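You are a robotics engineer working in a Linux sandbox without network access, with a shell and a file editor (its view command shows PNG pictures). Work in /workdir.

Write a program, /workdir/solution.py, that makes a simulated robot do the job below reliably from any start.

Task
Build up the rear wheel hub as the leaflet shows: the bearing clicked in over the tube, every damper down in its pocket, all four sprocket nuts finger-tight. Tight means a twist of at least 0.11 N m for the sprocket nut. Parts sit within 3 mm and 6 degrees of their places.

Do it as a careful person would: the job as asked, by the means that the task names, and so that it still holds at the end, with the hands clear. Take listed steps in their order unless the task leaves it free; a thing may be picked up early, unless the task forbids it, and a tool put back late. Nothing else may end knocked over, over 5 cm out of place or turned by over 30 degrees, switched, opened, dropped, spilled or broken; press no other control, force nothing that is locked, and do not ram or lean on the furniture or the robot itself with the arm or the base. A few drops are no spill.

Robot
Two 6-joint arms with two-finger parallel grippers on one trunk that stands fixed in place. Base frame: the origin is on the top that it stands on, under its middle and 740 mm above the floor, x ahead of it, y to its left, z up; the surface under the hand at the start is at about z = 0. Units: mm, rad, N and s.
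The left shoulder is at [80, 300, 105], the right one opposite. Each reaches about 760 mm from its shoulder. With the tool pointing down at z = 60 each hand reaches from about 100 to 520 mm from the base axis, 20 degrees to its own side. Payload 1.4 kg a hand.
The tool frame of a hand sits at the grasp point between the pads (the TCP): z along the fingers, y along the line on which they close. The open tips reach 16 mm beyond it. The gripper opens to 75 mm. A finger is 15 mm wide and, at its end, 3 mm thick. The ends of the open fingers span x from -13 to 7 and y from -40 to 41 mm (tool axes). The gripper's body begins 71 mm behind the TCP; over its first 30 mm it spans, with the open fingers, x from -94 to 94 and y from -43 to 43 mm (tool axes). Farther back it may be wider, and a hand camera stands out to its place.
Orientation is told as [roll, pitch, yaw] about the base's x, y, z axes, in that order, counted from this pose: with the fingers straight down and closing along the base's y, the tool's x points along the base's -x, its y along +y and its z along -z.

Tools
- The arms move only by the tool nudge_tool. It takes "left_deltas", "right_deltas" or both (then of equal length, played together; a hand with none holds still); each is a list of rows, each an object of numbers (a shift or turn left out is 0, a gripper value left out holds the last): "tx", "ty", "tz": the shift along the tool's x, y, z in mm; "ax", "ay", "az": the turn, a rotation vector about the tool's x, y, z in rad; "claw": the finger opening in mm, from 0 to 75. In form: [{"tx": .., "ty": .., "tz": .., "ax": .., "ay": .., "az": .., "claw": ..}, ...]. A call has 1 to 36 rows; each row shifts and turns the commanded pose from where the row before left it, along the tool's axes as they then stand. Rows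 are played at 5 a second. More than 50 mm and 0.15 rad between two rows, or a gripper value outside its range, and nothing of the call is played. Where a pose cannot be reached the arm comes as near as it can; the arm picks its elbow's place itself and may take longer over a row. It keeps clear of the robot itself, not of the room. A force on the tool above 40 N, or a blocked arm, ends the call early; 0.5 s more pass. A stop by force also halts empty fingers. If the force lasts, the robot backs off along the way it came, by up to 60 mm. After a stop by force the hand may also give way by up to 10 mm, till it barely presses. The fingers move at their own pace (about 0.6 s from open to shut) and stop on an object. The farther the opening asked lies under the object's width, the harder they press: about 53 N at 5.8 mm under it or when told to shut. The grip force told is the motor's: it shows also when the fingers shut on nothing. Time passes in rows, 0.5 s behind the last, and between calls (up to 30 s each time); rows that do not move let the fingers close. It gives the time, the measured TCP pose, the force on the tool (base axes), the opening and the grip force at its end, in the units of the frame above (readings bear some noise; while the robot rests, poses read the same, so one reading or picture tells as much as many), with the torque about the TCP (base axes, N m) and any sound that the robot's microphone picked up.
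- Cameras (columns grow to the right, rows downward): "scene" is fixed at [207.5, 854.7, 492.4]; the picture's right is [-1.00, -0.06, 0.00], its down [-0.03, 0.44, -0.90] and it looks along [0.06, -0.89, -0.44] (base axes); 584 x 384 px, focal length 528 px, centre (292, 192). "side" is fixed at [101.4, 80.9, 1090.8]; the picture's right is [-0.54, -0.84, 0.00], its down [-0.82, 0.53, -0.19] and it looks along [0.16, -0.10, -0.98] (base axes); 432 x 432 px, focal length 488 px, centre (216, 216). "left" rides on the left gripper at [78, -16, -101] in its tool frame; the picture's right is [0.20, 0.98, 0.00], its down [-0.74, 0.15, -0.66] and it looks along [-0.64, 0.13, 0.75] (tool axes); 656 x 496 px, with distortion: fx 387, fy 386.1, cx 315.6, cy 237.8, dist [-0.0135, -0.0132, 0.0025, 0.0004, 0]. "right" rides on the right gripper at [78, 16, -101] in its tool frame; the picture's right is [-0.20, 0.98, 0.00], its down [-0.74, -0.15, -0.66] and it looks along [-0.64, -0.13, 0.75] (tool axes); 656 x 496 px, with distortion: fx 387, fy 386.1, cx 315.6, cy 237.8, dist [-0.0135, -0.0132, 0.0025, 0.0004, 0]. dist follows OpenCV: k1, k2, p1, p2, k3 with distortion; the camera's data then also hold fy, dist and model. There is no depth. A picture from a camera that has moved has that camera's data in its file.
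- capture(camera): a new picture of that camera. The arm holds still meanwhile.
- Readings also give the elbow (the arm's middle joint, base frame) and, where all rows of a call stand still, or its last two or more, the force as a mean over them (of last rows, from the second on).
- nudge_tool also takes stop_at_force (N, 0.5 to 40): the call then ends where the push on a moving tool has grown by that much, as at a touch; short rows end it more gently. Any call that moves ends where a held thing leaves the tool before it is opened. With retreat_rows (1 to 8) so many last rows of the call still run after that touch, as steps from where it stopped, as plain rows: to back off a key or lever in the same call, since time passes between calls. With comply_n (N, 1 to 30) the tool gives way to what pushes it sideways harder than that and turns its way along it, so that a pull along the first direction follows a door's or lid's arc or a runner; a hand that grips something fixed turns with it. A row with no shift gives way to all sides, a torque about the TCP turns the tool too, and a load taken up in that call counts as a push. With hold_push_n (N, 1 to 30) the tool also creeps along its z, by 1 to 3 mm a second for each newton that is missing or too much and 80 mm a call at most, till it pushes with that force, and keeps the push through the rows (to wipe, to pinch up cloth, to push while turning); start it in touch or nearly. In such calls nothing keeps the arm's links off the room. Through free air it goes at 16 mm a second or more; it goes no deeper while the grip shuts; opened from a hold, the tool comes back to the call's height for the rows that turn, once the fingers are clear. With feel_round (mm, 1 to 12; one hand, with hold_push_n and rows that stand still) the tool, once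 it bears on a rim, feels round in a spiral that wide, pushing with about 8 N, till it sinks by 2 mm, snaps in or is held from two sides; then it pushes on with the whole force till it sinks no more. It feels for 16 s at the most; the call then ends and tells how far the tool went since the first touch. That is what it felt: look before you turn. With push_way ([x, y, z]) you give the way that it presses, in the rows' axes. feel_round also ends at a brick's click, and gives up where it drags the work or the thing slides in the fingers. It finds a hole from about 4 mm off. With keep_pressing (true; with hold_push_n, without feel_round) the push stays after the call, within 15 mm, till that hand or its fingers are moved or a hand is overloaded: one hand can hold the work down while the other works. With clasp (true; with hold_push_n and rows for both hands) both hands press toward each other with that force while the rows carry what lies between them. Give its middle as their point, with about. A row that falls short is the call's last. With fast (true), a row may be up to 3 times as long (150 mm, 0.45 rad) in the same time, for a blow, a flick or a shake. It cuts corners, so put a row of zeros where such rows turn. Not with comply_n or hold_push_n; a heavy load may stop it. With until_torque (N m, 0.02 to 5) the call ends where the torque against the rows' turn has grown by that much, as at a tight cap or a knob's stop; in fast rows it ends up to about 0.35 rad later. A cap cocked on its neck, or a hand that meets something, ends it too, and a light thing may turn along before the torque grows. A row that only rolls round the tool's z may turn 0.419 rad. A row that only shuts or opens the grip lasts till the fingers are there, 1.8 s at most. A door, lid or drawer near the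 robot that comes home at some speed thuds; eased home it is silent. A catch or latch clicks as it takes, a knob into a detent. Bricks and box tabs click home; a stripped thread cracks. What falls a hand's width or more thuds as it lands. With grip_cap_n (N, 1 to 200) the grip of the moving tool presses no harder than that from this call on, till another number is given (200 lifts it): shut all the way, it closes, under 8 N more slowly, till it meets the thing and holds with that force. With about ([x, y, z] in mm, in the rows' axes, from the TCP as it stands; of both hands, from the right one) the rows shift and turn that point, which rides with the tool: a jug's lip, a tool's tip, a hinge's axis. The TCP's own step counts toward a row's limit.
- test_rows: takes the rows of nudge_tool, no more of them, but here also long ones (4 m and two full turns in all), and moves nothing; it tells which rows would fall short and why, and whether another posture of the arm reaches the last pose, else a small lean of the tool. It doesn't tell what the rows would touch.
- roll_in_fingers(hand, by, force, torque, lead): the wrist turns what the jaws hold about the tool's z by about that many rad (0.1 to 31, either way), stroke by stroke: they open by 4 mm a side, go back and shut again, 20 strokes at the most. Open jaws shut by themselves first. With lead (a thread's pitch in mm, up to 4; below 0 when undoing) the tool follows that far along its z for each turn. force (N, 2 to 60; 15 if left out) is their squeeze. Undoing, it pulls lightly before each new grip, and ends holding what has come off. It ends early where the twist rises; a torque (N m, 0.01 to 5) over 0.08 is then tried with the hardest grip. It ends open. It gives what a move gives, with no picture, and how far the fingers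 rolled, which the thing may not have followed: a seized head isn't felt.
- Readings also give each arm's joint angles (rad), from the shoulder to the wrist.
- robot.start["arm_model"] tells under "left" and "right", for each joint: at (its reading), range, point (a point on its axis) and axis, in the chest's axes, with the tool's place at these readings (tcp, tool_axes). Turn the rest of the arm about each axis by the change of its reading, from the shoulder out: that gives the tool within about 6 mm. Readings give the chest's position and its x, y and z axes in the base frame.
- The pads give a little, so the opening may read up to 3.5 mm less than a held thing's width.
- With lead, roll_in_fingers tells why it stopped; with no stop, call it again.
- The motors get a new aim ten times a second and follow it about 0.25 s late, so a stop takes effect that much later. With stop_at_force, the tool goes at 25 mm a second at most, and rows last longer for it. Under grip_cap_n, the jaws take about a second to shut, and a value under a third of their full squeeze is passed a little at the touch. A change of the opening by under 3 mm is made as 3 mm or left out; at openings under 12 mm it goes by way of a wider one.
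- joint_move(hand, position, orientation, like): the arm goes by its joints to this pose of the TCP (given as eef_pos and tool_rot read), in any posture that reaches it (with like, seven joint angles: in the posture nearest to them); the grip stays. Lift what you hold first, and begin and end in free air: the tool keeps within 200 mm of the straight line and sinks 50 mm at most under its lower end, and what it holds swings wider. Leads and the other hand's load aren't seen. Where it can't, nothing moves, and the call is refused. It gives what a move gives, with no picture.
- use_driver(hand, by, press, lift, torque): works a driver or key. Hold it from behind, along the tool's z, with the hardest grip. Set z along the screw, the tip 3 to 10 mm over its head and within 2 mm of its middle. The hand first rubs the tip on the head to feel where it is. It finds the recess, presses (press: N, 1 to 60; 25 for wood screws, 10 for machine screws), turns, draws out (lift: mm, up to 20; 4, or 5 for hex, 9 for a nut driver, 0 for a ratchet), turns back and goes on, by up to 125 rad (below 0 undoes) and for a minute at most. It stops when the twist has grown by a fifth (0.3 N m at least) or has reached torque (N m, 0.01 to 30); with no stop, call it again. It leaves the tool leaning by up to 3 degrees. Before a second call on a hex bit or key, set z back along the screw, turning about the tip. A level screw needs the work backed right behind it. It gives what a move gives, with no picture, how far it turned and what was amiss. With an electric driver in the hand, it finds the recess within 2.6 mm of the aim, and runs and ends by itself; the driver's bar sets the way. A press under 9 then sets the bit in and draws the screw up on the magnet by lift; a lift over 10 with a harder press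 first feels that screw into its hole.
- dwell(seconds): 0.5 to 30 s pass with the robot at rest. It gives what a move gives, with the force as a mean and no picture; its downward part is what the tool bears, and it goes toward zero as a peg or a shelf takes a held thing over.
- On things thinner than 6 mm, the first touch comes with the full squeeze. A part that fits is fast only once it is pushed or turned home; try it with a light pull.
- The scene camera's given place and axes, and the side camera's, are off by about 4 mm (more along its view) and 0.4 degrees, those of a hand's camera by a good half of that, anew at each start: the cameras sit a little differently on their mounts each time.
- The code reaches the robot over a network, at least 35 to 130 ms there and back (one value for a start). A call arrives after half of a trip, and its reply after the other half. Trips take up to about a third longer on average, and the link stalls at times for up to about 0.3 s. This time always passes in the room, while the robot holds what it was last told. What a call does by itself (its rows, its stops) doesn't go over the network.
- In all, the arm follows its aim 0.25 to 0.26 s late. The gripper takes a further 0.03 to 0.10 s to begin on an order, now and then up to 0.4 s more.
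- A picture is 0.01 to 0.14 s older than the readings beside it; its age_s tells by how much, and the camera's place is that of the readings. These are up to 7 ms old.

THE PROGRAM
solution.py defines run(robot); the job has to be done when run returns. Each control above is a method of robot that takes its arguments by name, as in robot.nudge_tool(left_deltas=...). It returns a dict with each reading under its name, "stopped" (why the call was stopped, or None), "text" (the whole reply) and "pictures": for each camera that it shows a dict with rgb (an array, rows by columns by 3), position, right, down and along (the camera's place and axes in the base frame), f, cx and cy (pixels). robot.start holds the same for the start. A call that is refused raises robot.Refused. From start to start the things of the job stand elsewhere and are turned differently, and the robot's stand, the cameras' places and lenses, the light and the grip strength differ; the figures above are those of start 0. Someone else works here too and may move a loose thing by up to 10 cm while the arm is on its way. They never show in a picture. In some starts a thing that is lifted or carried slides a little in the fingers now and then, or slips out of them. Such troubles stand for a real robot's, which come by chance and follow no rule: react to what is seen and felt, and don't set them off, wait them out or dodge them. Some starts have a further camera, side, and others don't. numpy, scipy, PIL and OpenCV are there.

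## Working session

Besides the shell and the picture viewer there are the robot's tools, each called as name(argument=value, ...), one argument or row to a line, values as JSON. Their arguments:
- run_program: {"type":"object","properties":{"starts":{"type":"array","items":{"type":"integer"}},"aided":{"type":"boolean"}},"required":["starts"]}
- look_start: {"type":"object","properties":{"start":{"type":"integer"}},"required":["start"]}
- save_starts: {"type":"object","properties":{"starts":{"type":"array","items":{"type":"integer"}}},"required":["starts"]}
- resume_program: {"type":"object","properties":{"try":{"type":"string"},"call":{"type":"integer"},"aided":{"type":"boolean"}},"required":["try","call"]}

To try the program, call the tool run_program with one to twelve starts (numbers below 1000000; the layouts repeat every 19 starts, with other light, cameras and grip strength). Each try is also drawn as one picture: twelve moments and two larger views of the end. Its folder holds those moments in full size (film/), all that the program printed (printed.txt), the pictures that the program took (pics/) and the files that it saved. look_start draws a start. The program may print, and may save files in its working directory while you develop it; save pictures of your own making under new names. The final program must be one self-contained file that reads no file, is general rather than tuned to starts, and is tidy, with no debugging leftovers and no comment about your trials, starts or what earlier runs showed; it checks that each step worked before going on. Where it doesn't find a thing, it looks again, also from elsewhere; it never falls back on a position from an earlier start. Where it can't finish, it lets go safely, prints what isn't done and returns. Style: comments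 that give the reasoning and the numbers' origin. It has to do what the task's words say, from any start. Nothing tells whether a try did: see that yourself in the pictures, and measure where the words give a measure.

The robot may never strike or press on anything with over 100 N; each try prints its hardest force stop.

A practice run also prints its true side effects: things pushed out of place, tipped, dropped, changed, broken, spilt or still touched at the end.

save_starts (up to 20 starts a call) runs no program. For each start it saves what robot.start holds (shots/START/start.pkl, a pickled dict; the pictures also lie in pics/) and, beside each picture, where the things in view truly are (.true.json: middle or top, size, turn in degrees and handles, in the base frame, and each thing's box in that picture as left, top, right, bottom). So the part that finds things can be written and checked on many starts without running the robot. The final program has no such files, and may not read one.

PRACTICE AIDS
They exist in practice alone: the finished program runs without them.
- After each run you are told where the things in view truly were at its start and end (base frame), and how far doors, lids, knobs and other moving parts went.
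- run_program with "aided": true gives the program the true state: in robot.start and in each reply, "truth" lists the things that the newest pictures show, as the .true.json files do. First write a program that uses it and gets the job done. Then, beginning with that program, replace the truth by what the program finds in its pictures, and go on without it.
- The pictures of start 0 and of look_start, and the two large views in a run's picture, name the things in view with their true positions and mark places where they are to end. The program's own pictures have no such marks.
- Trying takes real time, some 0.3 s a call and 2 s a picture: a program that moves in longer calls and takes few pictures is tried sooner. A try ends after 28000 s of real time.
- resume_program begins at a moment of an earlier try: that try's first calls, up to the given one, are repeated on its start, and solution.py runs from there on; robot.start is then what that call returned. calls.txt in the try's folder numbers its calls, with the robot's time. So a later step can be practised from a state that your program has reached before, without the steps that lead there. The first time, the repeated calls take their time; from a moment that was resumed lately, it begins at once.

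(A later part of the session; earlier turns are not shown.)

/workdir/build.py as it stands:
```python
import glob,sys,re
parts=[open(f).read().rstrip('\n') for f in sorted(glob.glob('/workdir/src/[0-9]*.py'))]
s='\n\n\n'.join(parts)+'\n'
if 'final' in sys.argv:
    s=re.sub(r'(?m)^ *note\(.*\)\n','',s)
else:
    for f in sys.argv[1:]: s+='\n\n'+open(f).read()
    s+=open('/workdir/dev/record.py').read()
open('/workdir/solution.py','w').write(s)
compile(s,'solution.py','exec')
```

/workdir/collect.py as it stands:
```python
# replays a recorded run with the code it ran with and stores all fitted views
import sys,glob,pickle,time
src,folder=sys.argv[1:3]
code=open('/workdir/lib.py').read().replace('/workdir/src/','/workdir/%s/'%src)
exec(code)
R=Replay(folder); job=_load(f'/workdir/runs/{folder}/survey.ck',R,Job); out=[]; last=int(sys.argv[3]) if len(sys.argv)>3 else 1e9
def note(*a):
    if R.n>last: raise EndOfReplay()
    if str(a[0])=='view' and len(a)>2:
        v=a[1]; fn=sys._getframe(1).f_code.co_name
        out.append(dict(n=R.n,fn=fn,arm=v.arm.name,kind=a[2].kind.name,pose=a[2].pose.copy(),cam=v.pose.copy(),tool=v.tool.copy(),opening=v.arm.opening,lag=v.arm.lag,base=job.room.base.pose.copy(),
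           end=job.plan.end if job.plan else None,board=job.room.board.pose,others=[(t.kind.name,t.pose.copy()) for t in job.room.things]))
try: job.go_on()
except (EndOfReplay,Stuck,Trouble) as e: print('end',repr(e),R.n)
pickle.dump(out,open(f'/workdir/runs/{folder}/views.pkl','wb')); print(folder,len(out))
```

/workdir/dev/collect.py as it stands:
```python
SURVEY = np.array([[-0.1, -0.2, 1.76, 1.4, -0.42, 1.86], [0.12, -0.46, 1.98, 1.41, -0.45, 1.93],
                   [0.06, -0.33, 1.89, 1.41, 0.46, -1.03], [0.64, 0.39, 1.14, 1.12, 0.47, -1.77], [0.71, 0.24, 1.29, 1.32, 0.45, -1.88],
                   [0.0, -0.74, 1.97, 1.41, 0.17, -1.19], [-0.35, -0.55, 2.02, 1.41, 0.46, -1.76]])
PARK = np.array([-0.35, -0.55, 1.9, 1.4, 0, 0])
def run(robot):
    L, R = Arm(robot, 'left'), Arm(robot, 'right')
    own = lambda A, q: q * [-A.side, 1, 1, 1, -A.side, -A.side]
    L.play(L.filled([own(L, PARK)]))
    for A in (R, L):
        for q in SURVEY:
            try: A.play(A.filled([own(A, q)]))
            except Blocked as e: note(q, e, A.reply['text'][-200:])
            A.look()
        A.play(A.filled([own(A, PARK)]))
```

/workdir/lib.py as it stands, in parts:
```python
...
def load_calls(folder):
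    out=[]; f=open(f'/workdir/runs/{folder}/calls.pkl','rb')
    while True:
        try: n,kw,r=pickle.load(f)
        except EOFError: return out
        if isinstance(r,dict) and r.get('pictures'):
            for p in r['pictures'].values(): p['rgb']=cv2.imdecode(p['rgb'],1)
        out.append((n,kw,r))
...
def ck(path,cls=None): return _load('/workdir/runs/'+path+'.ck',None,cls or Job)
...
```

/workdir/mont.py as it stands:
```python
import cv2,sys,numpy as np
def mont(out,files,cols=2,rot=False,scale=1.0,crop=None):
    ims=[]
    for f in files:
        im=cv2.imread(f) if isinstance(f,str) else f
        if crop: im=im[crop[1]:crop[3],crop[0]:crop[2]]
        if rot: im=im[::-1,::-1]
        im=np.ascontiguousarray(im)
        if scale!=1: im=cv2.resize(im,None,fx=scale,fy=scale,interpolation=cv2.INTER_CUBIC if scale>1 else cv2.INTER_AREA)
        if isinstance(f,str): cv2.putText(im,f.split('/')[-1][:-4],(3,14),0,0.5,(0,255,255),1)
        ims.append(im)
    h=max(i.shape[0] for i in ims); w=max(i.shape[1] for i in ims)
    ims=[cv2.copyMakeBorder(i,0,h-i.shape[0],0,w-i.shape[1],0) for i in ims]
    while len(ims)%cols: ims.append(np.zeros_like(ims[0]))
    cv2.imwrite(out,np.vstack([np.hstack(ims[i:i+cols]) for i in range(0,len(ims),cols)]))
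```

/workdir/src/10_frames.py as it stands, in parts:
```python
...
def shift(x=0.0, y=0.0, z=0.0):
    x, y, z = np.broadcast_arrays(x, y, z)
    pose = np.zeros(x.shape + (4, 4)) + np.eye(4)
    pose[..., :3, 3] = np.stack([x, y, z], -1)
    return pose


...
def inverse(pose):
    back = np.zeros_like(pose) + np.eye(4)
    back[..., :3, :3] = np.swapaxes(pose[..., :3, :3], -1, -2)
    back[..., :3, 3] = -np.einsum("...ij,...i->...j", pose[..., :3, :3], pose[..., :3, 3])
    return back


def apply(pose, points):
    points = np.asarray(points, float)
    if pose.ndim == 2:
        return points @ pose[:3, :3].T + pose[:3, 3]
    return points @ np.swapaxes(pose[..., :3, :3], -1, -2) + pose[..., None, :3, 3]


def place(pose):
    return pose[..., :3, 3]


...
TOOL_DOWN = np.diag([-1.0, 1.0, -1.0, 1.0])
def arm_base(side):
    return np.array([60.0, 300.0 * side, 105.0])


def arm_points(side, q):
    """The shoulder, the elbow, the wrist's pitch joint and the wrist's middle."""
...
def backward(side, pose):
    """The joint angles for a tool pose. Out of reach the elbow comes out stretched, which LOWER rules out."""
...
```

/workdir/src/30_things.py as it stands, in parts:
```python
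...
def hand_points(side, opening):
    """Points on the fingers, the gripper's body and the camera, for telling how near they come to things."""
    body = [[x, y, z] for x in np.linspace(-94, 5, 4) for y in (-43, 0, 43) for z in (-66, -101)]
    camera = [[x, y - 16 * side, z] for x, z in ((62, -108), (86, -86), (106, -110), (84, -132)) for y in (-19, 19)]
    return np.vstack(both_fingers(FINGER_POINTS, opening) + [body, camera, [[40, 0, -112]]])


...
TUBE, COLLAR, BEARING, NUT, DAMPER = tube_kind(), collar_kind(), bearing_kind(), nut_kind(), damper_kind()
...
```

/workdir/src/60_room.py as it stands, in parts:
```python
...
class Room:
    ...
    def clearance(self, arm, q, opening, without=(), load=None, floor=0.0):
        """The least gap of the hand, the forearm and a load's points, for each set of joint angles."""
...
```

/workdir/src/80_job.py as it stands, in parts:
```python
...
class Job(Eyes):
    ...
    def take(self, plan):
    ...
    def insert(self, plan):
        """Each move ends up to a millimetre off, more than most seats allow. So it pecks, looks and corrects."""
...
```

```bash
cd /workdir && cat lg.sh cl.py ov.py ds.py ed.py | head -150; ./lg.sh 037_start67 0 200 "at \[|sightings|test_rows" | cut -c1-260
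```

```text
#!/bin/bash
# lg.sh RUN from to [exclude-regex]: log lines by call number
awk -v a=$2 -v b=$3 '{n=substr($1,2)+0} n>=a && n<=b' /workdir/runs/$1/log.txt | grep -v "nudge_tool stops so far: [0-9]*, the hardest at [0-9]* N$" | grep -v "${4:-XXXX}" | sed 's/  */ /g' | cut -c1-${W:-190}
from lib import *
import sys
C=load_calls(sys.argv[1]); a,b=int(sys.argv[2]),int(sys.argv[3])
for n in range(a,b+1):
    name,kw,r=C[n]
    if name!='nudge_tool': print(n,name); continue
    h='left' if 'left_deltas' in kw else 'right'; rows=kw[h+'_deltas']
    print(n,h[0],len(rows),{k:v for k,v in kw.items() if 'deltas' not in k},[(i,round(x['claw'],1)) for i,x in enumerate(rows) if 'claw' in x],'->',r[h+'_eef_pos'],r[h+'_tool_rot'],'F',r[h+'_contact_force'],'T',r[h+'_ft_torque'],'w',r[h+'_gripper_width'],r[h+'_gripper_force'],(r['stopped'] or '')[:60])
    if len(sys.argv)>4:
        for x in rows: print('      ',np.array([x[k] for k in('tx','ty','tz','ax','ay','az')]))
        print('    joints',r[h+'_joint angles'])
import sys,glob
from mont import mont
d=sys.argv[1]; d=glob.glob(f'/workdir/runs/{d}*')[0]; fs=[f'{d}/o{int(n):04d}.jpg' for n in sys.argv[2:]]
mont('/workdir/v/a.png',fs,cols=2 if len(fs)<5 else 3,crop=(330,150,1030,780),scale=1.0 if len(fs)<5 else 0.75)
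# dev: perception data set from recorded runs
from lib import *
import lib, re, os
from tr import truth as layout_truth
RUNS=['007_start%d'%s for s in (23,24,25,26,27,29,31,34,35,37)]+['035_start%d'%s for s in (38,41,47,49)]+['036_start%d'%s for s in (42,44,48,56,57)]
KN={k.name:k for k in RESTS}
class Run:
    def __init__(s,name):
        s.name=name; s.start=int(name.split('start')[1]); s.R=R=Replay(name); s.arms={k:Arm(R,k) for k in ('left','right')}
        f=f'/workdir/runs/{name}/cal2.pkl'
        if not os.path.exists(f):
            if name.startswith('007'):
                arms,views,L,T,W=calibrated(s.start); lf=find_leaflet(views,L[BOARD]); L[LEAFLET]=lf; arms={a.name:a for a in arms}
            else:
                job=ck(name+'/survey'); arms={a.name:a for a in job.arms}; L={t.kind:t for t in job.room.things}
            pickle.dump(({k:(a.errors,a.fingers) for k,a in arms.items()},{k.name:L[k].pose for k in (BOARD,HUB,CARRIER,SPROCKET,LEAFLET) if L.get(k)}),open(f,'wb'))
        A,P=pickle.load(open(f,'rb'))
        for k,a in s.arms.items(): a.errors,a.fingers=A[k]
        s.L={k:Thing(k,P[k.name]) for k in (BOARD,HUB,CARRIER,SPROCKET,LEAFLET) if k.name in P}
        s.board=s.L[BOARD]; tr=layout_truth(s.start%19); b=[t for t in tr if 'board' in t['name']][0]['centre']; W=s.board.pose@shift(-b[0],-b[1],0)
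        s.T=[(KN[NAMES[t['name']]],apply(W,t['centre']),t['tilt']) for t in tr if NAMES.get(t['name']) in KN]
        s.room=room=Room(); room.furnish(s.L)
        s.caps=[n for n,c in enumerate(R.calls) if c[0]=='capture']
        lg=f'/workdir/runs/{name}/log.txt'; s.log=open(lg).read().split('\n') if os.path.exists(lg) else []
    def view(s,n):
        name,kw,r=s.R.calls[n]; a=s.arms[kw['camera']]; p=r['pictures'][a.name]
        a.opening=next((c[2][a.name+'_gripper_width'] for c in s.R.calls[n::-1] if isinstance(c[2],dict) and a.name+'_gripper_width' in c[2]))
        a.joints=backward(a.side,camera_pose(p)@inverse(a.mount)); v=HandView(a,p); v.n=n; return v
    def survey(s): return [s.view(n) for n in s.caps[:14]]
    def lines(s,pat): return [(int(l[1:].split()[0]),l) for l in s.log if re.search(pat,l)]
    def nearest(s,p,kind=None):
        return min((t for t in s.T if kind is None or t[0] is kind),key=lambda t:np.linalg.norm(t[1]-p))
def crop(v,things,point,half=40,size=240,label='',gm=0.75):
    px=v.pixels(np.array(point,float)); sc=size/(2*half*v.focal[0]/np.linalg.norm(place(v.pose)-point))
    M=np.array([[sc,0,size/2-sc*px[0]],[0,sc,size/2-sc*px[1]]]); im=cv2.warpAffine((255*(v.rgb[:,:,::-1]/255)**gm).astype(np.uint8),M,(size,size),flags=cv2.INTER_CUBIC)
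    for t in things:
        E=carried(t.pose,v.edges_of(t.kind.shape,t.pose))
        for u in (v.pixels(E[:,:3])@M[:,:2].T+M[:,2]) if len(E) else []: cv2.circle(im,(int(u[0]*16),int(u[1]*16)),10,(0,0,255),-1,cv2.LINE_AA,4)
    im=np.ascontiguousarray(im[::-1,::-1])
    for i,l in enumerate(label.split('\n')): cv2.putText(im,l,(2,11+12*i),0,.38,(0,255,255),1,cv2.LINE_AA)
    return im
def sheet(ims,cols=6,out='/workdir/v/a.png'):
    ims=list(ims); ims+=[ims[0]*0]*(-len(ims)%cols); cv2.imwrite(out,np.vstack([np.hstack(ims[i:i+cols]) for i in range(0,len(ims),cols)]))
def quiet(): lib.note=lambda *a: None
def sub(f,a,b,n=1):
    f='/workdir/src/'+[x for x in __import__('os').listdir('/workdir/src') if x.startswith(f)][0]
    s=open(f).read(); assert s.count(a)>=1,(f,a); assert n==0 or s.count(a)==n,(f,a,s.count(a)); open(f,'w').write(s.replace(a,b))
def between(f,a,b,new):
    f='/workdir/src/'+[x for x in __import__('os').listdir('/workdir/src') if x.startswith(f)][0]
    s=open(f).read(); assert s.count(a)==1,(f,a,s.count(a)); i=s.index(a); j=s.index(b,i) if b else len(s); open(f,'w').write(s[:i]+new+s[j:])
[17 27s] fingers 0.81
[32 53s] fingers 0.78
[32 100s] first sightings [('hub', 'r', 0.83), ('hub', 'r', 0.79), ('sprocket', 'l', 0.78), ('carrier', 'l', 0.75), ('carrier', 'l', 0.8), ('sprocket', 'l', 0.81), ('carrier', 'l', 0.73), ('
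[32 105s] sightings 27 misfit 0.9 2.7
[32 107s] sightings 28 misfit 1.4 3.5
[32 110s] sightings 28 misfit 1.6 3.9
[32 117s] at [ 260. -140. 12.] 3 5 collar 0 [ 255. -141. 25.] 64 0.86 True
[32 129s] at [ 282. -202. 12.] 3 10 damper 15 [ 281. -225. 20.] 100 0.72 True
[32 131s] at [310. -54. 12.] 2 5 damper 0 [307. -56. 23.] 106 0.8 True
[32 133s] at [190. -54. 12.] 3 4 bearing 20 [195. -44. 11.] 93 0.76 True
[32 137s] at [ 374. -226. 12.] 3 5 damper 0 [ 403. -234. 9.] 92 0.75 True
[32 138s] at [ 202. -210. 12.] 1 5 nut 100 [ 206. -207. 7.] 16 0.63 True
[32 141s] at [170. 28. 12.] 3 5 tube 0 [179. 32. 20.] 41 0.7 True
[32 148s] at [590. 280. 12.] 3 8 damper 1 [576. 284. 9.] 29 0.52 False
[32 149s] at [378. 26. 12.] 3 5 nut 0 [375. 26. 17.] 24 0.81 True
[32 172s] at [492. 136. 12.] 3 15 damper 36 [490. 108. 18.] 85 0.7 True
[32 174s] at [136. 72. 12.] 2 5 nut 0 [135. 73. 6.] 23 0.71 True
[32 178s] at [502. 194. 12.] 3 15 nut 99 [502. 209. 8.] 14 0.61 True
[32 182s] at [506. 268. 12.] 3 15 nut 100 [520. 272. 7.] 5 0.5 False
[32 187s] at [506. 290. 12.] 3 15 nut 99 [520. 294. 8.] 6 0.52 False
[32 192s] at [518. 296. 12.] 3 15 nut 99 [520. 292. 8.] 6 0.52 False
[32 193s] at [ 202. -210. 12.] 1 5 nut 100 [ 202. -209. 7.] 24 0.63 True
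[32 198s] at [510. 222. 12.] 3 15 nut 100 [502. 209. 8.] 14 0.61 True
[32 200s] at [ 222. -218. 12.] 1 5 nut 99 [ 211. -213. 7.] 11 0.58 True
[32 203s] at [208. -22. 12.] 1 2 nut 179 [208. -23. 6.] 7 0.5 False
[32 213s] at [612. -42. 12.] 2 7 nut 99 [617. -34. 8.] 1 0.44 False
[32 213s] [('stand', array([ 29., 0., 350.]), 0), ('hub', array([310., 159., 49.]), 0), ('carrier', array([273., 318., 33.]), 0), ('sprocket', array([385., 432., 29.]), 0), ('board', array([
[32 213s] checkpoint survey
[32 213s] checkpoint tube
[32 213s] checkpoint collar
[32 214s] PLAN bearing [195. -44. 11.] 20 left lean 0 cost 2.55 True [ 0. 0. 72.]
[35 236s] see bearing (258, 0.83, False, array([ 0.85, -1.35, 0.41, 4.09, 1.49, 1.26]), 'z', 6.877806031124634)
[38 241s] took bearing 35.9 [-0.11 -0.25 0.13 -0.11 -0.25 0.03]
[40 245s] held bearing 0.55 223 0.69 [ 0.57 0.99 -0. 0.46 0.48 -1.06] 35.9
[40 246s] onward False inf [150. -40. 6.] 0
[51 271s] see bearing (192, 0.83, True, array([ 0.03, -0. , 0. , 3.2 , -0.87, -0.18]), 'z', -0.18374500873105115)
[51 271s] checkpoint bearing
[51 274s] PLAN nut [502. 209. 8.] 99 left lean -102 cost 56.48 False [250. 0. 20.]
[56 285s] other (50, 0.64) (50, 0.64, 99)
[56 285s] see nut (50, 0.64, True, array([ 0.05, -0.27, -4.4 , -1.99, -1.5 , -1.03]), 'z', 8.15890504241462)
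[64 296s] took nut 15.3 [ 0.12 0.15 0.21 -1.42 0.03 -0.58]
[66 300s] held nut 0.56 60 0.71 [-0. 0.5 -0.02 0.01 0.13 -0.04] 15.3
[66 302s] onward False inf [250. 0. 20.] 90
[72 325s] PLAN nut [250. 0. 20.] 89 right lean 54 cost 38.47 False [ 350. -120. 21.]
[77 338s] other (25, 0.53) (32, 0.57, 100)
[77 338s] see nut (25, 0.53, True, array([ 0.21, -0.08, 12.13, -1.29, 1.63, 0.04]), 'z', 20.4623933248486)
[80 345s] took nut 15.3 [ 0.27 0.17 0.31 -0.93 0.82 0.83]
[82 351s] wide 0.36 16 0.48 -> 0.41 17 0.52
[82 351s] held nut 0.36 16 0.48 [-0.64 2.18 -3.63 -2.4 -1.06 -0.32] 15.3
[82 351s] onward False inf [310. 20. 20.] 9
[86 364s] > nudge_tool stopped in row 3 (right hand): the force on the tool passed its limit at 40 N (the readings are from after the stop); the commanded pose is now the measured one
[86 364s] TROUBLE stopped in row 3 (right hand): the force on the tool passed its limit at 40 N (the readings are from after the stop); the commanded pose is now the measured one
[88 371s] onward False inf [310. 20. 20.] 9
[94 385s] PLAN nut [ 202. -209. 7.] 100 right lean 6 cost 59.08 False [ 150. -120. 7.]
[97 393s] other (14, 0.5) (33, 0.64, 100)
[97 393s] see nut (33, 0.64, True, array([ 46.62, 52.01, -107.95, 10.36, -6.15, -0.4 ]), 'z', 8.214474133572255)
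[97 393s] TROUBLE the nut lies otherwise than it seemed
[98 397s] PLAN nut [ 204. -208. 7.] 100 right lean -66 cost 41.49 False [250. 20. 20.]
[99 400s] > test_rows right hand would fall short: row 20, 21, 22 (row 20: the arm would meet the robot's body; short by 4.0 mm and 0.122 rad; no clear posture reaches the last pose from her
[100 400s] > test_rows right hand would fall short: row 22, 23 (row 22: the arm would meet the robot's body; short by 11.0 mm and 0.105 rad; no clear posture reaches the last pose from here;
[101 401s] > test_rows right hand would fall short: row 22, 23, 24 (row 22: the arm would meet the robot's body; short by 3.0 mm and 0.087 rad; no clear posture reaches the last pose from he
[102 401s] > test_rows right hand would fall short: row 23, 24 (row 23: the arm would meet the robot's body; short by 11.0 mm and 0.105 rad; no clear posture reaches the last pose from here;
[103 402s] > test_rows right hand would fall short: row 31, 32 (row 31: the arm would meet the robot's body; short by 10.0 mm and 0.105 rad; no clear posture reaches the last pose from here;
[104 402s] > test_rows right hand would fall short: row 21, 22 (row 21: the arm would meet the robot's body; short by 9.0 mm and 0.175 rad; no clear posture reaches the last pose from here; 
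[105 403s] > test_rows right hand would fall short: row 20, 21, 22 (row 20: the arm would meet the robot's body; short by 4.0 mm and 0.017 rad; no clear posture reaches the last pose from he
[106 404s] > test_rows right hand would fall short: row 19, 20 (row 19: the arm would meet the robot's body; short by 18.0 mm and 0.227 rad; no clear posture reaches the last pose from here;
[107 404s] > test_rows right hand would fall short: row 24, 25 (row 24: the arm would meet the robot's body; short by 15.0 mm and 0.105 rad; no clear posture reaches the last pose from here;
[108 405s] > test_rows right hand would fall short: row 28, 29 (row 28: the arm would meet the robot's body; short by 22.0 mm and 0.279 rad; no clear posture reaches the last pose from here;
[109 406s] > test_rows right hand would fall short: row 19, 20 (row 19: the arm would meet the robot's body; short by 19.0 mm and 0.262 rad; no clear posture reaches the last pose from here;
[110 406s] > test_rows right hand would fall short: row 31, 32, 33 (row 31: the arm would meet the robot's body; short by 3.0 mm and 0.052 rad; no clear posture reaches the last pose from he
[111 407s] > test_rows right hand would fall short: row 21, 22, 23 (row 21: the arm would meet the robot's body; short by 4.0 mm and 0.14 rad; no clear posture reaches the last pose from her
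[112 407s] > test_rows right hand would fall short: row 21, 22 (row 21: the arm would meet the robot's body; short by 11.0 mm and 0.105 rad; no clear posture reaches the last pose from here;
[113 408s] > test_rows right hand would fall short: row 19, 20, 21 (row 19: the arm would meet the robot's body; short by 5.0 mm and 0.14 rad; no clear posture reaches the last pose from her
[114 408s] > test_rows right hand would fall short: row 18, 19, 20, 21 (row 18: the arm would meet the robot's body; short by 2.0 mm and 0.07 rad; no clear posture reaches the last pose from
[115 408s] > test_rows right hand would fall short: row 21, 22 (row 21: the arm would meet the robot's body; short by 11.0 mm and 0.122 rad; no clear posture reaches the last pose from here;
[116 409s] > test_rows right hand would fall short: row 23, 24 (row 23: the arm would meet the robot's body; short by 11.0 mm and 0.105 rad; no clear posture reaches the last pose from here;
[117 409s] > test_rows right hand would fall short: row 22, 23 (row 22: the arm would meet the robot's body; short by 11.0 mm and 0.105 rad; no clear posture reaches the last pose from here;
[118 409s] > test_rows right hand would fall short: row 23, 24 (row 23: the arm would meet the robot's body; short by 11.0 mm and 0.105 rad; no clear posture reaches the last pose from here;
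[119 410s] > test_rows right hand would fall short: row 17, 18, 19, 20 (row 17: the arm would meet the robot's body; short by 3.0 mm and 0.105 rad; no clear posture reaches the last pose fro
[120 410s] > test_rows right hand would fall short: row 25, 26 (row 25: the arm would meet the robot's body; short by 11.0 mm and 0.105 rad; no clear posture reaches the last pose from here;
[121 410s] > test_rows right hand would fall short: row 18, 19, 20, 21 (row 18: the arm would meet the robot's body; short by 2.0 mm and 0.052 rad; no clear posture reaches the last pose fro
[122 411s] > test_rows right hand would fall short: row 16, 17, 18, 19 (row 16: the arm would meet the robot's body; short by 4.0 mm and 0.14 rad; no clear posture reaches the last pose from
[123 411s] > test_rows right hand would fall short: row 19, 20, 21 (row 19: the arm would meet the robot's body; short by 34.0 mm and 0.279 rad; no clear posture reaches the last pose from h
[124 411s] > test_rows right hand would fall short: row 19, 20, 21, 22 (row 19: the arm would meet the robot's body; short by 3.0 mm and 0.087 rad; no clear posture reaches the last pose fro
[125 412s] > test_rows right hand would fall short: row 21, 22, 23, 24, 25, 26, 27, 28 (row 21: the arm would meet the robot's body; short by 19.0 mm and 0.14 rad; no clear posture reaches t
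[125 412s] TROUBLE the right hand has no clear way
[126 416s] PLAN nut [ 204. -208. 7.] 100 right lean -72 cost 41.73 False [250. 20. 21.]
[127 417s] > test_rows right hand would fall short: row 19 (row 19: the arm would meet the robot's body; short by 3.0 mm and 0.087 rad; no clear posture reaches the last pose from here; it d
[128 418s] > test_rows right hand would fall short: row 21 (row 21: the arm would meet the robot's body; short by 5.0 mm and 0.052 rad; no clear posture reaches the last pose from here; it d
[129 418s] > test_rows right hand would fall short: row 20 (row 20: the arm would meet the robot's body; short by 3.0 mm and 0.087 rad; no clear posture reaches the last pose from here; it d
[130 418s] > test_rows right hand would fall short: row 21 (row 21: the arm would meet the robot's body; short by 4.0 mm and 0.035 rad; no clear posture reaches the last pose from here; it d
[131 419s] > test_rows right hand would fall short: row 21 (row 21: the arm would meet the robot's body; short by 3.0 mm and 0.07 rad; no clear posture reaches the last pose from here; it do
[132 419s] > test_rows right hand would fall short: row 22 (row 22: the arm would meet the robot's body; short by 5.0 mm and 0.052 rad; no clear posture reaches the last pose from here; it d
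[133 419s] > test_rows right hand would fall short: row 23 (row 23: the arm would meet the robot's body; short by 3.0 mm and 0.07 rad; no clear posture reaches the last pose from here; it do
[134 420s] > test_rows right hand would fall short: row 24 (row 24: the arm would meet the robot's body; short by 5.0 mm and 0.052 rad; no clear posture reaches the last pose from here; it d
[135 420s] > test_rows right hand would fall short: row 25 (row 25: the arm would meet the robot's body; short by 5.0 mm and 0.052 rad; no clear posture reaches the last pose from here; it d
[136 421s] > test_rows right hand would fall short: row 22 (row 22: the arm would meet the robot's body; short by 4.0 mm and 0.035 rad; no clear posture reaches the last pose from here; it d
[137 421s] > test_rows right hand would fall short: row 24 (row 24: the arm would meet the robot's body; short by 5.0 mm and 0.052 rad; no clear posture reaches the last pose from here; it d
[138 422s] > test_rows right hand would fall short: row 33 (row 33: the arm would meet the robot's body; short by 5.0 mm and 0.052 rad; no clear posture reaches the last pose from here; it d
[139 422s] > test_rows right hand would fall short: row 34 (row 34: the arm would meet the robot's body; short by 5.0 mm and 0.052 rad; no clear posture reaches the last pose from here; it d
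[140 423s] > test_rows right hand would fall short: row 26 (row 26: the arm would meet the robot's body; short by 4.0 mm and 0.035 rad; no clear posture reaches the last pose from here; it d
[141 423s] > test_rows right hand would fall short: row 30 (row 30: the arm would meet the robot's body; short by 4.0 mm and 0.035 rad; no clear posture reaches the last pose from here; it d
[142 424s] > test_rows right hand would fall short: row 34 (row 34: the arm would meet the robot's body; short by 5.0 mm and 0.052 rad; no clear posture reaches the last pose from here; it d
[143 424s] > test_rows right hand would fall short: row 20 (row 20: the arm would meet the robot's body; short by 5.0 mm and 0.052 rad; no clear posture reaches the last pose from here; it d
[144 425s] > test_rows right hand would fall short: row 31 (row 31: the arm would meet the robot's body; short by 5.0 mm and 0.052 rad; no clear posture reaches the last pose from here; it d
[145 425s] > test_rows right hand would fall short: row 24 (row 24: the arm would meet the robot's body; short by 5.0 mm and 0.035 rad; no clear posture reaches the last pose from here; it d
[146 425s] > test_rows right hand would fall short: row 23 (row 23: the arm would meet the robot's body; short by 4.0 mm and 0.035 rad; no clear posture reaches the last pose from here; it d
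[147 426s] > test_rows right hand would fall short: row 24 (row 24: the arm would meet the robot's body; short by 5.0 mm and 0.035 rad; no clear posture reaches the last pose from here; it d
[148 426s] > test_rows right hand would fall short: row 26 (row 26: the arm would meet the robot's body; short by 5.0 mm and 0.035 rad; no clear posture reaches the last pose from here; it d
[149 426s] > test_rows right hand would fall short: row 32 (row 32: the arm would meet the robot's body; short by 5.0 mm and 0.052 rad; no clear posture reaches the last pose from here; it d
[150 427s] > test_rows right hand would fall short: row 33 (row 33: the arm would meet the robot's body; short by 4.0 mm and 0.035 rad; no clear posture reaches the last pose from here; it d
[150 427s] TROUBLE the right hand has no clear way
[151 431s] PLAN nut [ 204. -208. 7.] 100 right lean -78 cost 43.69 False [410. -40. 22.]
[154 439s] other (37, 0.6) (40, 0.62, 100)
[154 439s] see nut (37, 0.6, True, array([-0.01, -0.06, -1.99, -2.67, -3.14, 0.01]), 'z', 8.226977007744383)
[155 441s] > nudge_tool right hand out of reach, approached as far as the arm can: row 2 (row 2: the arm would meet the robot's body; short by 11.0 mm and 0.017 rad)
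[155 441s] TROUBLE the right hand can't get there
[156 445s] PLAN nut [ 201. -211. 7.] 100 right lean -66 cost 39.96 False [410. -40. 21.]
[157 448s] > test_rows right hand would fall short: row 3 (row 3: the arm would meet the robot's body; short by 7.0 mm and 0.105 rad; no clear posture reaches the last pose from here; it doe
[158 449s] > test_rows right hand would fall short: row 5 (row 5: the arm would meet the robot's body; short by 12.0 mm and 0.122 rad; no clear posture reaches the last pose from here; it do
[159 449s] > test_rows right hand would fall short: row 5, 6 (row 5: the arm would meet the robot's body; short by 4.0 mm and 0.035 rad; no clear posture reaches the last pose from here; it 
[160 450s] > test_rows right hand would fall short: row 13, 14 (row 13: the arm would meet the robot's body; short by 5.0 mm and 0.052 rad; no clear posture reaches the last pose from here; 
[161 450s] > test_rows right hand would fall short: row 15, 16 (row 15: the arm would meet the robot's body; short by 6.0 mm and 0.017 rad; no clear posture reaches the last pose from here; 
[162 451s] > test_rows right hand would fall short: row 10, 11 (row 10: the arm would meet the robot's body; short by 5.0 mm and 0.035 rad; no clear posture reaches the last pose from here; 
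[163 451s] > test_rows right hand would fall short: row 11, 12 (row 11: the arm would meet the robot's body; short by 5.0 mm and 0.035 rad; no clear posture reaches the last pose from here; 
[164 451s] > test_rows right hand would fall short: row 10, 11 (row 10: the arm would meet the robot's body; short by 10.0 mm and 0.035 rad; no clear posture reaches the last pose from here;
[165 452s] > test_rows right hand would fall short: row 19, 20 (row 19: the arm would meet the robot's body; short by 7.0 mm and 0.035 rad; no clear posture reaches the last pose from here; 
[166 452s] > test_rows right hand would fall short: row 10, 11 (row 10: the arm would meet the robot's body; short by 6.0 mm and 0.035 rad; no clear posture reaches the last pose from here; 
[167 452s] > test_rows right hand would fall short: row 5 (row 5: the arm would meet the robot's body; short by 9.0 mm and 0.087 rad; no clear posture reaches the last pose from here; it doe
[168 453s] > test_rows right hand would fall short: row 5 (row 5: the arm would meet the robot's body; short by 12.0 mm and 0.122 rad; no clear posture reaches the last pose from here; it do
[169 453s] > test_rows right hand would fall short: row 5, 6 (row 5: the arm would meet the robot's body; short by 4.0 mm and 0.035 rad; no clear posture reaches the last pose from here; it 
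[170 453s] > test_rows right hand would fall short: row 11, 12 (row 11: the arm would meet the robot's body; short by 3.0 mm and 0.052 rad; no clear posture reaches the last pose from here; 
[171 453s] > test_rows right hand would fall short: row 8, 9 (row 8: the arm would meet the robot's body; short by 5.0 mm and 0.052 rad; no clear posture reaches the last pose from here; it 
[172 454s] > test_rows right hand would fall short: row 8, 9 (row 8: the arm would meet the robot's body; short by 5.0 mm and 0.052 rad; no clear posture reaches the last pose from here; it 
[173 454s] > test_rows right hand would fall short: row 13, 14 (row 13: the arm would meet the robot's body; short by 5.0 mm and 0.035 rad; no clear posture reaches the last pose from here; 
[174 454s] > test_rows right hand would fall short: row 6 (row 6: the arm would meet the robot's body; short by 11.0 mm and 0.105 rad; no clear posture reaches the last pose from here; it do
[175 454s] > test_rows right hand would fall short: row 5, 6 (row 5: the arm would meet the robot's body; short by 3.0 mm and 0.017 rad; no clear posture reaches the last pose from here; it 
[176 455s] > test_rows right hand would fall short: row 6, 7 (row 6: the arm would meet the robot's body; short by 4.0 mm and 0.035 rad; no clear posture reaches the last pose from here; it 
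[177 455s] > test_rows right hand would fall short: row 8, 9 (row 8: the arm would meet the robot's body; short by 5.0 mm and 0.052 rad; no clear posture reaches the last pose from here; it 
[178 455s] > test_rows right hand would fall short: row 13, 14 (row 13: the arm would meet the robot's body; short by 3.0 mm and 0.052 rad; no clear posture reaches the last pose from here; 
[179 456s] > test_rows right hand would fall short: row 19, 20 (row 19: the arm would meet the robot's body; short by 5.0 mm and 0.052 rad; no clear posture reaches the last pose from here; 
[180 456s] > test_rows right hand would fall short: row 9, 10 (row 9: the arm would meet the robot's body; short by 5.0 mm and 0.017 rad; no clear posture reaches the last pose from here; it
[181 456s] > test_rows right hand would fall short: row 11, 12 (row 11: the arm would meet the robot's body; short by 7.0 mm and 0.017 rad; no clear posture reaches the last pose from here; 
[182 456s] > test_rows right hand would fall short: row 12, 13 (row 12: the arm would meet the robot's body; short by 17.0 mm and 0.14 rad; no clear posture reaches the last pose from here; 
[182 456s] TROUBLE the right hand has no clear way
[183 461s] PLAN nut [ 201. -211. 7.] 100 right lean -72 cost 40.6 False [250. 20. 21.]
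[186 467s] other (38, 0.64) (43, 0.65, 99)
[186 467s] see nut (38, 0.64, True, array([ 0.08, 0.36, 2.21, 0.74, -0.42, 0.33]), 'z', 8.560682415227781)
[187 468s] > nudge_tool right hand out of reach, approached as far as the arm can: row 1 (row 1: the arm would meet the robot's body; short by 11.0 mm and 0.017 rad)
[187 468s] TROUBLE the right hand can't get there
[188 474s] PLAN nut [ 202. -212. 7.] 100 right lean 60 cost 40.72 False [410. -40. 21.]
[188 476s] TROUBLE the right hand has no clear way
[188 476s] Traceback (most recent call last):
 File "solution.py", line 2598, in run
 try: _run(rec)
 ~~~~^^^^^
 File "solution.py", line 2493, in run
 job.build()
 ~~~~~~~~~^^
 File "solution.py", line 2509, in build
 try: self.mount(kind)
 ~~~~~~~~~~^^^^^^
 File "solution.py", line 2064, in mount
 self.recover()
 ~~~~~~~~~~~~^^
 File "solution.py", line 2101, in recover
 arm.back_off(shift(z=25) @ arm.wanted if arm.held else arm.wanted @ shift(z=-25))
 ~~~~~~~~~~~~^^^^^^^^^^^^^^^^^^^^^^^^^^^^^^^^^^^^^^^^^^^^^^^^^^^^^^^^^^^^^^^^^^^^^
 File "solution.py", line 872, in back_off
 self.play(np.vstack([path, swings[self.tool_at(swings)[:, 2, 3] < tool[2, 3] + 3]])[int(len(path) > 1):])
 ~~~~~~~~~^^^^^^^^^^^^^^^^^^^^^^^^^^^^^^^^^^^^^^^^^^^^^^^^^^^^^^^^^^^^^^^^^^^^^^^^^^^^^^^^^^^^^^^^^^^^^^^^
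 File "solution.py", line 829, in play
 self.take(self.robot.nudge_tool(**{self.name + "_deltas": rows[first:first + 36]}, **options))
 ~~~~~~~~~~~~~~~~~~~~~^^^^^^^^^^^^^^^^^^^^^^^^^^^^^^^^^^^^^^^^^^^^^^^^^^^^^^^^^^^^^^
 File "solution.py", line 2542, in call
 if _time.time() - s.t0 > 4500 or s.troubles > 7: raise RuntimeError('watchdog')
 ^^^^^^^^^^^^^^^^^^^^^^^^^^^^^^
RuntimeError: watchdog

[188 476s] end
```

```bash
cd /workdir && python3 cl.py 037_start67 70 92; ls runs/037_start67 runs/037_start67/film | head -80
```

```text
70 l 3 {} [] -> [255.7, -11.5, 40.7] [0.079, -0.236, -1.705] F [1.1, -2.9, 13.3] T [0.11, 0.19, -0.01] w 15.3 53.1 
71 l 2 {} [(0, 25.5)] -> [255.7, -11.6, 37.4] [0.077, -0.234, -1.705] F [0.4, 0.4, 3.0] T [0.04, 0.03, -0.01] w 25.4 0.1 
72 l 7 {} [] -> [256.9, -2.7, 77.3] [0.08, -0.234, -1.704] F [-0.7, -0.8, -1.3] T [-0.05, -0.05, 0.03] w 25.4 0.0 
73 test_rows
74 l 20 {} [] -> [211.2, 352.8, 202.4] [0.005, -0.394, 0.346] F [1.1, 0.1, 0.6] T [-0.01, -0.02, -0.03] w 25.4 0.1 
75 test_rows
76 r 16 {} [(12, 75.0)] -> [257.7, -32.8, 63.1] [0.033, -0.637, 1.55] F [1.1, 0.0, 1.7] T [0.03, -0.02, -0.04] w 75.0 0.1 
77 capture
78 r 4 {} [(0, 25.5)] -> [262.5, -17.6, 45.4] [0.019, -0.653, 1.772] F [-2.6, -0.6, -0.3] T [0.01, 0.0, -0.01] w 25.7 0.0 
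79 r 5 {} [] -> [259.5, -4.9, 29.4] [0.023, -0.653, 1.773] F [0.3, -2.2, 2.7] T [-0.03, -0.01, 0.02] w 25.7 0.3 
80 r 2 {} [(0, 0.0)] -> [258.6, -4.4, 29.5] [0.026, -0.654, 1.773] F [-0.3, -0.8, 2.2] T [-0.04, 0.09, 0.01] w 15.3 52.7 
81 r 6 {} [] -> [262.8, -23.0, 62.1] [0.024, -0.647, 1.768] F [-1.2, 0.0, -3.4] T [0.05, -0.04, -0.04] w 15.3 53.2 
82 capture
83 test_rows
84 r 18 {} [] -> [312.9, 22.0, 58.6] [-0.046, 0.707, 2.81] F [-0.1, -0.2, 4.9] T [0.01, 0.35, -0.01] w 15.3 52.7 
85 r 3 {} [] -> [315.0, 21.2, 49.5] [-0.026, 0.717, 2.833] F [0.2, 1.8, 20.7] T [0.26, 2.63, -0.15] w 15.3 53.2 
86 r 3 {} [] -> [322.6, 24.4, 45.9] [-0.065, 0.805, 2.815] F [-0.9, 3.4, 10.7] T [0.2, 1.34, -0.16] w 15.3 53.2 stopped in row 3 (right hand): the force on the tool passed 
87 r 2 {} [(0, 0.0)] -> [322.7, 24.3, 45.8] [-0.061, 0.804, 2.815] F [-2.2, -1.6, 9.2] T [0.19, 1.02, -0.05] w 15.3 53.4 
88 r 4 {} [] -> [321.9, 21.4, 61.5] [-0.035, 0.785, 2.829] F [0.1, -1.1, -1.1] T [0.02, -0.07, 0.04] w 15.3 52.6 
89 test_rows
90 r 3 {} [] -> [309.8, 19.0, 44.5] [-0.01, 0.667, 2.823] F [-0.6, -5.2, 0.4] T [-0.04, -0.04, 0.02] w 15.3 53.1 
91 r 3 {} [] -> [311.9, 21.3, 34.6] [-0.04, 0.677, 2.812] F [0.1, -0.5, 1.3] T [0.01, 0.0, 0.03] w 15.3 53.2 
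92 r 3 {} [] -> [311.9, 21.6, 30.6] [-0.042, 0.681, 2.81] F [-2.0, 1.6, 10.4] T [0.58, 1.24, 0.32] w 15.3 52.9 
runs/037_start67:
bearing.ck
calls.pkl
calls.txt
collar.ck
film
film.png
log.txt
o0035.jpg
o0040.jpg
o0051.jpg
o0056.jpg
o0066.jpg
o0077.jpg
o0082.jpg
o0097.jpg
o0154.jpg
o0186.jpg
pics
printed.txt
solution.py
survey.ck
tube.ck

runs/037_start67/film:
00_0s.png
01_21s.png
02_32s.png
03_50s.png
04_86s.png
05_104s.png
06_120s.png
07_142s.png
08_162s.png
09_195s.png
10_219s.png
11_248s.png
```

```bash
cd /workdir && cat lib.py | head -80; python3 build.py >/dev/null; cat > /tmp/a.py <<'E'
import sys; sys.path.insert(0,'/workdir')
from lib import *
job=ck('037_start67/bearing'); C=load_calls('037_start67'); arm=job.arms[0]
tube=[t for t in job.room.things if t.kind is TUBE][0]
for n in (84,85,86):
    arm.take(C[n][2]); T=arm.tool
    top=apply(tube.pose,[0,0,44.]); print(n,'tube top in tool frame',apply(inverse(T),top).round(1), 'clear',job.room.clearance(arm,arm.joints,15,[t for t in job.room.things if t.kind is not TUBE]))
E
python3 /tmp/a.py
```

```text
# dev: loads all src parts into this namespace
import glob,pickle,json,time
for _f in sorted(glob.glob('/workdir/src/[1-9]*.py')): exec(compile(open(_f).read(),_f,'exec'))
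np.set_printoptions(suppress=True,linewidth=200,precision=2)
from mont import mont
def tool_of(p,R):
    T=shift(*p); T[:3,:3]=R; return T
def dots(v,edges,sc=2,col=(0,255,0),im=None,gm=1):
    if im is None: im=cv2.resize((255*(v.rgb[:,:,::-1]/255)**gm).astype(np.uint8),None,fx=sc,fy=sc,interpolation=cv2.INTER_CUBIC)
    if len(edges):
      for u in (v.pixels(edges[:,:3])+.5)*sc-.5:
        if abs(u).max()<5000: cv2.circle(im,(int(round(u[0]*16)),int(round(u[1]*16))),12,col,-1,cv2.LINE_AA,4)
    return im
def overlay(v,shape,pose,sc=2,col=(0,255,0),im=None,gm=1): return dots(v,carried(pose,v.edges_of(shape,pose)),sc,col,im,gm)
def around(v,im,p,sc,half):
    u=(v.pixels(np.array(p,float))*sc).astype(int); h=int(half*sc); b=cv2.copyMakeBorder(im,3000,3000,3000,3000,0) if (u<h).any() or u[0]+h>im.shape[1] or u[1]+h>im.shape[0] else None
    if b is not None: u=np.clip(u,-2000,3000)+3000; im=b
    return im[u[1]-h:u[1]+h,u[0]-h:u[0]+h].copy()
def shape_ba(make,g0,items,spread,reaches,gsd):
    """items: list of [views, pose, expected]; refines shared shape parameters g and poses"""
    g=np.array(g0,float); P6=np.diag(np.array(spread,float)**-2.)
    for reach in reaches:
        H=np.diag(np.array(gsd,float)**-2.); b=H@(g-g0); keep=[]; shares=[]
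        for it in items:
            views,pose,exp=it[:3]; A=P6.copy(); bx=P6@difference(pose,exp); B=np.zeros((6,len(g)))
            for v in views:
                full=make(g,v); eye=apply(inverse(pose),place(v.pose)); E=v.edges_of(full,pose)
                if len(E)<3: continue
                d=np.linalg.norm(E[:,None,:3]-full.edges[None,:,:3],axis=2) if len(full.inner)==0 else np.linalg.norm(E[:,None,:3]-np.vstack([full.edges,full.inner])[None,:,:3],axis=2)
                idx=d.argmin(1); ok=d.min(1)<1e-6; E=E[ok]; idx=idx[ok]
                px,n,found=v.match(carried(pose,E),reach); f=Fit.__new__(Fit); f.pose=pose
                e,J=f.linearised(v,E[found,:3],px[found],n[found]); w=1/(1+(e/max(.5,reach/4))**2); shares.append(np.exp(-e**2).sum()/len(E))
                Jg=[]
                for j in range(len(g)):
                    s2=make(g+np.eye(len(g))[j]*.01,v); Jg.append((f.linearised(v,np.vstack([s2.edges,s2.inner])[idx][found,:3],px[found],n[found])[0]-e)/.01)
                Jg=np.array(Jg).T; A+=J.T@(J*w[:,None]); bx+=J.T@(w*e); B+=J.T@(Jg*w[:,None]); H+=Jg.T@(Jg*w[:,None]); b+=Jg.T@(w*e)
            Ai=np.linalg.inv(A); H-=B.T@Ai@B; b-=B.T@Ai@bx; keep.append((Ai,B,bx))
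        dg=-np.linalg.solve(H,b); g=g+dg
        for it,(Ai,B,bx) in zip(items,keep): it[1]=moved(it[1],-Ai@(bx+B@dg))
    print('share',np.mean(shares).round(2),np.min(shares).round(2),g)
    return g
def load_calls(folder):
    out=[]; f=open(f'/workdir/runs/{folder}/calls.pkl','rb')
    while True:
        try: n,kw,r=pickle.load(f)
        except EOFError: return out
        if isinstance(r,dict) and r.get('pictures'):
            for p in r['pictures'].values(): p['rgb']=cv2.imdecode(p['rgb'],1)
        out.append((n,kw,r))
class EndOfReplay(BaseException): pass
class Replay:
    """plays back a recorded run; strict=False ignores differing arguments"""
    class Refused(Exception): pass
    def __init__(s,folder,strict=False):
        s.calls=load_calls(folder); s.start=s.calls[0][2]; s.n=0; s.strict=strict
    def __getattr__(s,name):
        def call(**kw):
            if s.n+1>=len(s.calls) or s.calls[s.n+1][0]!=name: raise EndOfReplay(s.n)
            s.n+=1; r=s.calls[s.n][2]
            if isinstance(r,str): raise s.Refused(r)
            return r
        return call
def survey_views(folder):
    R=Replay(folder); arms={k:Arm(R,k) for k in ('left','right')}; views=[]; truth={}
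    for n,kw,r in R.calls:
        for t in (r.get('truth') or []) if isinstance(r,dict) else []: truth[(t['name'],tuple(t['centre']))]=t
        if n=='capture':
            a=arms[kw['camera']]; R.calls[R.n+1:R.n+1]=[]; p=r['pictures'][a.name]
            a.joints=backward(a.side,camera_pose(p)@inverse(a.mount)); views.append(HandView(a,p))
    return R,list(arms.values()),views,list(truth.values())
def note(*a): print(*a)
NAMES={'black rubber damper':'damper','sprocket nut':'nut','long distance tube':'tube','sprocket carrier':'carrier','gold sprocket':'sprocket','short black axle collar':'collar','orange wheel bearing':'bearing','rear wheel hub':'hub','hub parts board':'board'}
def calibrated(s):
    R,arms,views,truth=survey_views(f'007_start{s}')
    A,P=pickle.load(open(f'/workdir/runs/007_start{s}/cal.pkl','rb'))
    for a,(e,f) in zip(arms,A): a.errors,a.fingers=e,f
    L={k:Thing(k,P[k.name]) for k in (BOARD,HUB,CARRIER,SPROCKET)}
    b=[t for t in truth if 'board' in t['name']][0]['centre']; W=L[BOARD].pose@shift(-b[0],-b[1],0)
    T=[(NAMES[t['name']],apply(W,t['centre']),t) for t in truth if NAMES.get(t['name']) in ('damper','nut','tube','collar','bearing')]
    for v in views: v.behind([L[HUB],L[CARRIER],L[SPROCKET]])
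84 tube top in tool frame [-102.5   26.9  -68.2] clear 3.0892577764295597
85 tube top in tool frame [-97.9  24.8 -77.2] clear 6.422523414942167
86 tube top in tool frame [-91.7  28.  -93.2] clear 3.0078753689991604
```

View /workdir/runs/037_start67/film/07_142s.png

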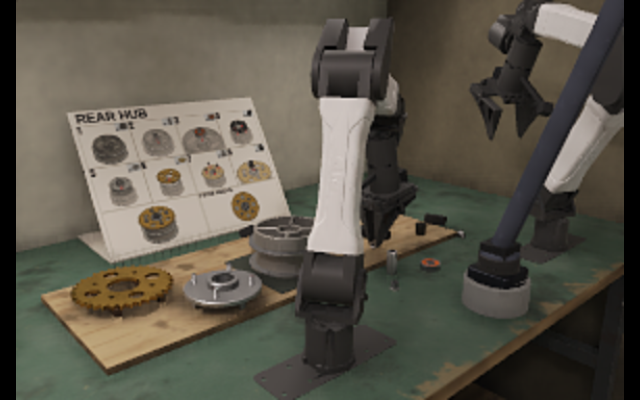

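```bash
cd /workdir && cat > /tmp/a.py <<'E'
import sys; sys.path.insert(0,'/workdir')
from lib import *
import os
def seg(p,a,b):
    t=np.clip((p-a)@(b-a)/((b-a)@(b-a)),0,1); return np.linalg.norm(p-a-t[:,None]*(b-a),axis=1)
for run in sorted(os.listdir('runs')):
    if not os.path.exists(f'runs/{run}/log.txt') or "robot's body" not in open(f'runs/{run}/log.txt').read(): continue
    C=load_calls(run)
    for n,(name,kw,r) in enumerate(C):
        if name=='nudge_tool' and isinstance(r,dict) and "robot's body" in r['text']:
            h='left' if 'left_deltas' in kw else 'right'; side=1 if h=='left' else -1
            T=shift(*r[h+'_eef_pos']); T[:3,:3]=Rotation.from_euler("xyz", r[h+"_tool_rot"]).as_matrix() @ TOOL_DOWN[:3, :3]
            q=backward(side,T); L=arm_points(side,q); H=hand_points(side,r[h+'_gripper_width']); P=apply(T,H)
            d1=seg(P,L[0],L[1]); d2=seg(P,arm_base(side)-[0,0,105],arm_base(side)); d3=seg(P,L[1],L[2])
            print(run,n,h,q,place(T),'upper',d1.min().round(),H[d1.argmin()],'base',d2.min().round(),H[d2.argmin()],'fore',d3.min().round(),H[d3.argmin()], 'wrist-base',seg(L[2:],arm_base(side)-[0,0,105],arm_base(side)),'wrist-upper',seg(L[2:],L[0],L[1]))
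E
python3 /tmp/a.py; grep -l "robot's body" runs/*/log.txt; grep -h "test_rows" runs/037_start67/log.txt | head -2 | cut -c1-700
```

```text
037_start67 155 right [ 1.33 -0.44  2.6   1.04 -0.35  1.47] [ 185.8 -200.3   41.8] upper 76.0 [ -61.   43. -101.] base 94.0 [-61.  43. -66.] fore 135.0 [ -28.    0. -101.] wrist-base [209.35 160.03] wrist-upper [177.   141.53]
037_start67 187 right [ 1.47 -0.38  2.58  1.1  -0.44  1.3 ] [ 179.9 -199.7   53.4] upper 76.0 [-61.  43. -66.] base 93.0 [-61.  43. -66.] fore 133.0 [  40.    0. -112.] wrist-base [215.94 163.09] wrist-upper [181.5  143.59]
runs/037_start67/log.txt
[99 400s]     > test_rows right hand would fall short: row 20, 21, 22 (row 20: the arm would meet the robot's body; short by 4.0 mm and 0.122 rad; no clear posture reaches the last pose from here; it does with the tool turned by [-0.087, 0.227, -0.105] rad about the base axes)
[100 400s]     > test_rows right hand would fall short: row 22, 23 (row 22: the arm would meet the robot's body; short by 11.0 mm and 0.105 rad; no clear posture reaches the last pose from here; it does with the tool turned by [-0.087, 0.227, -0.105] rad about the base axes)
```

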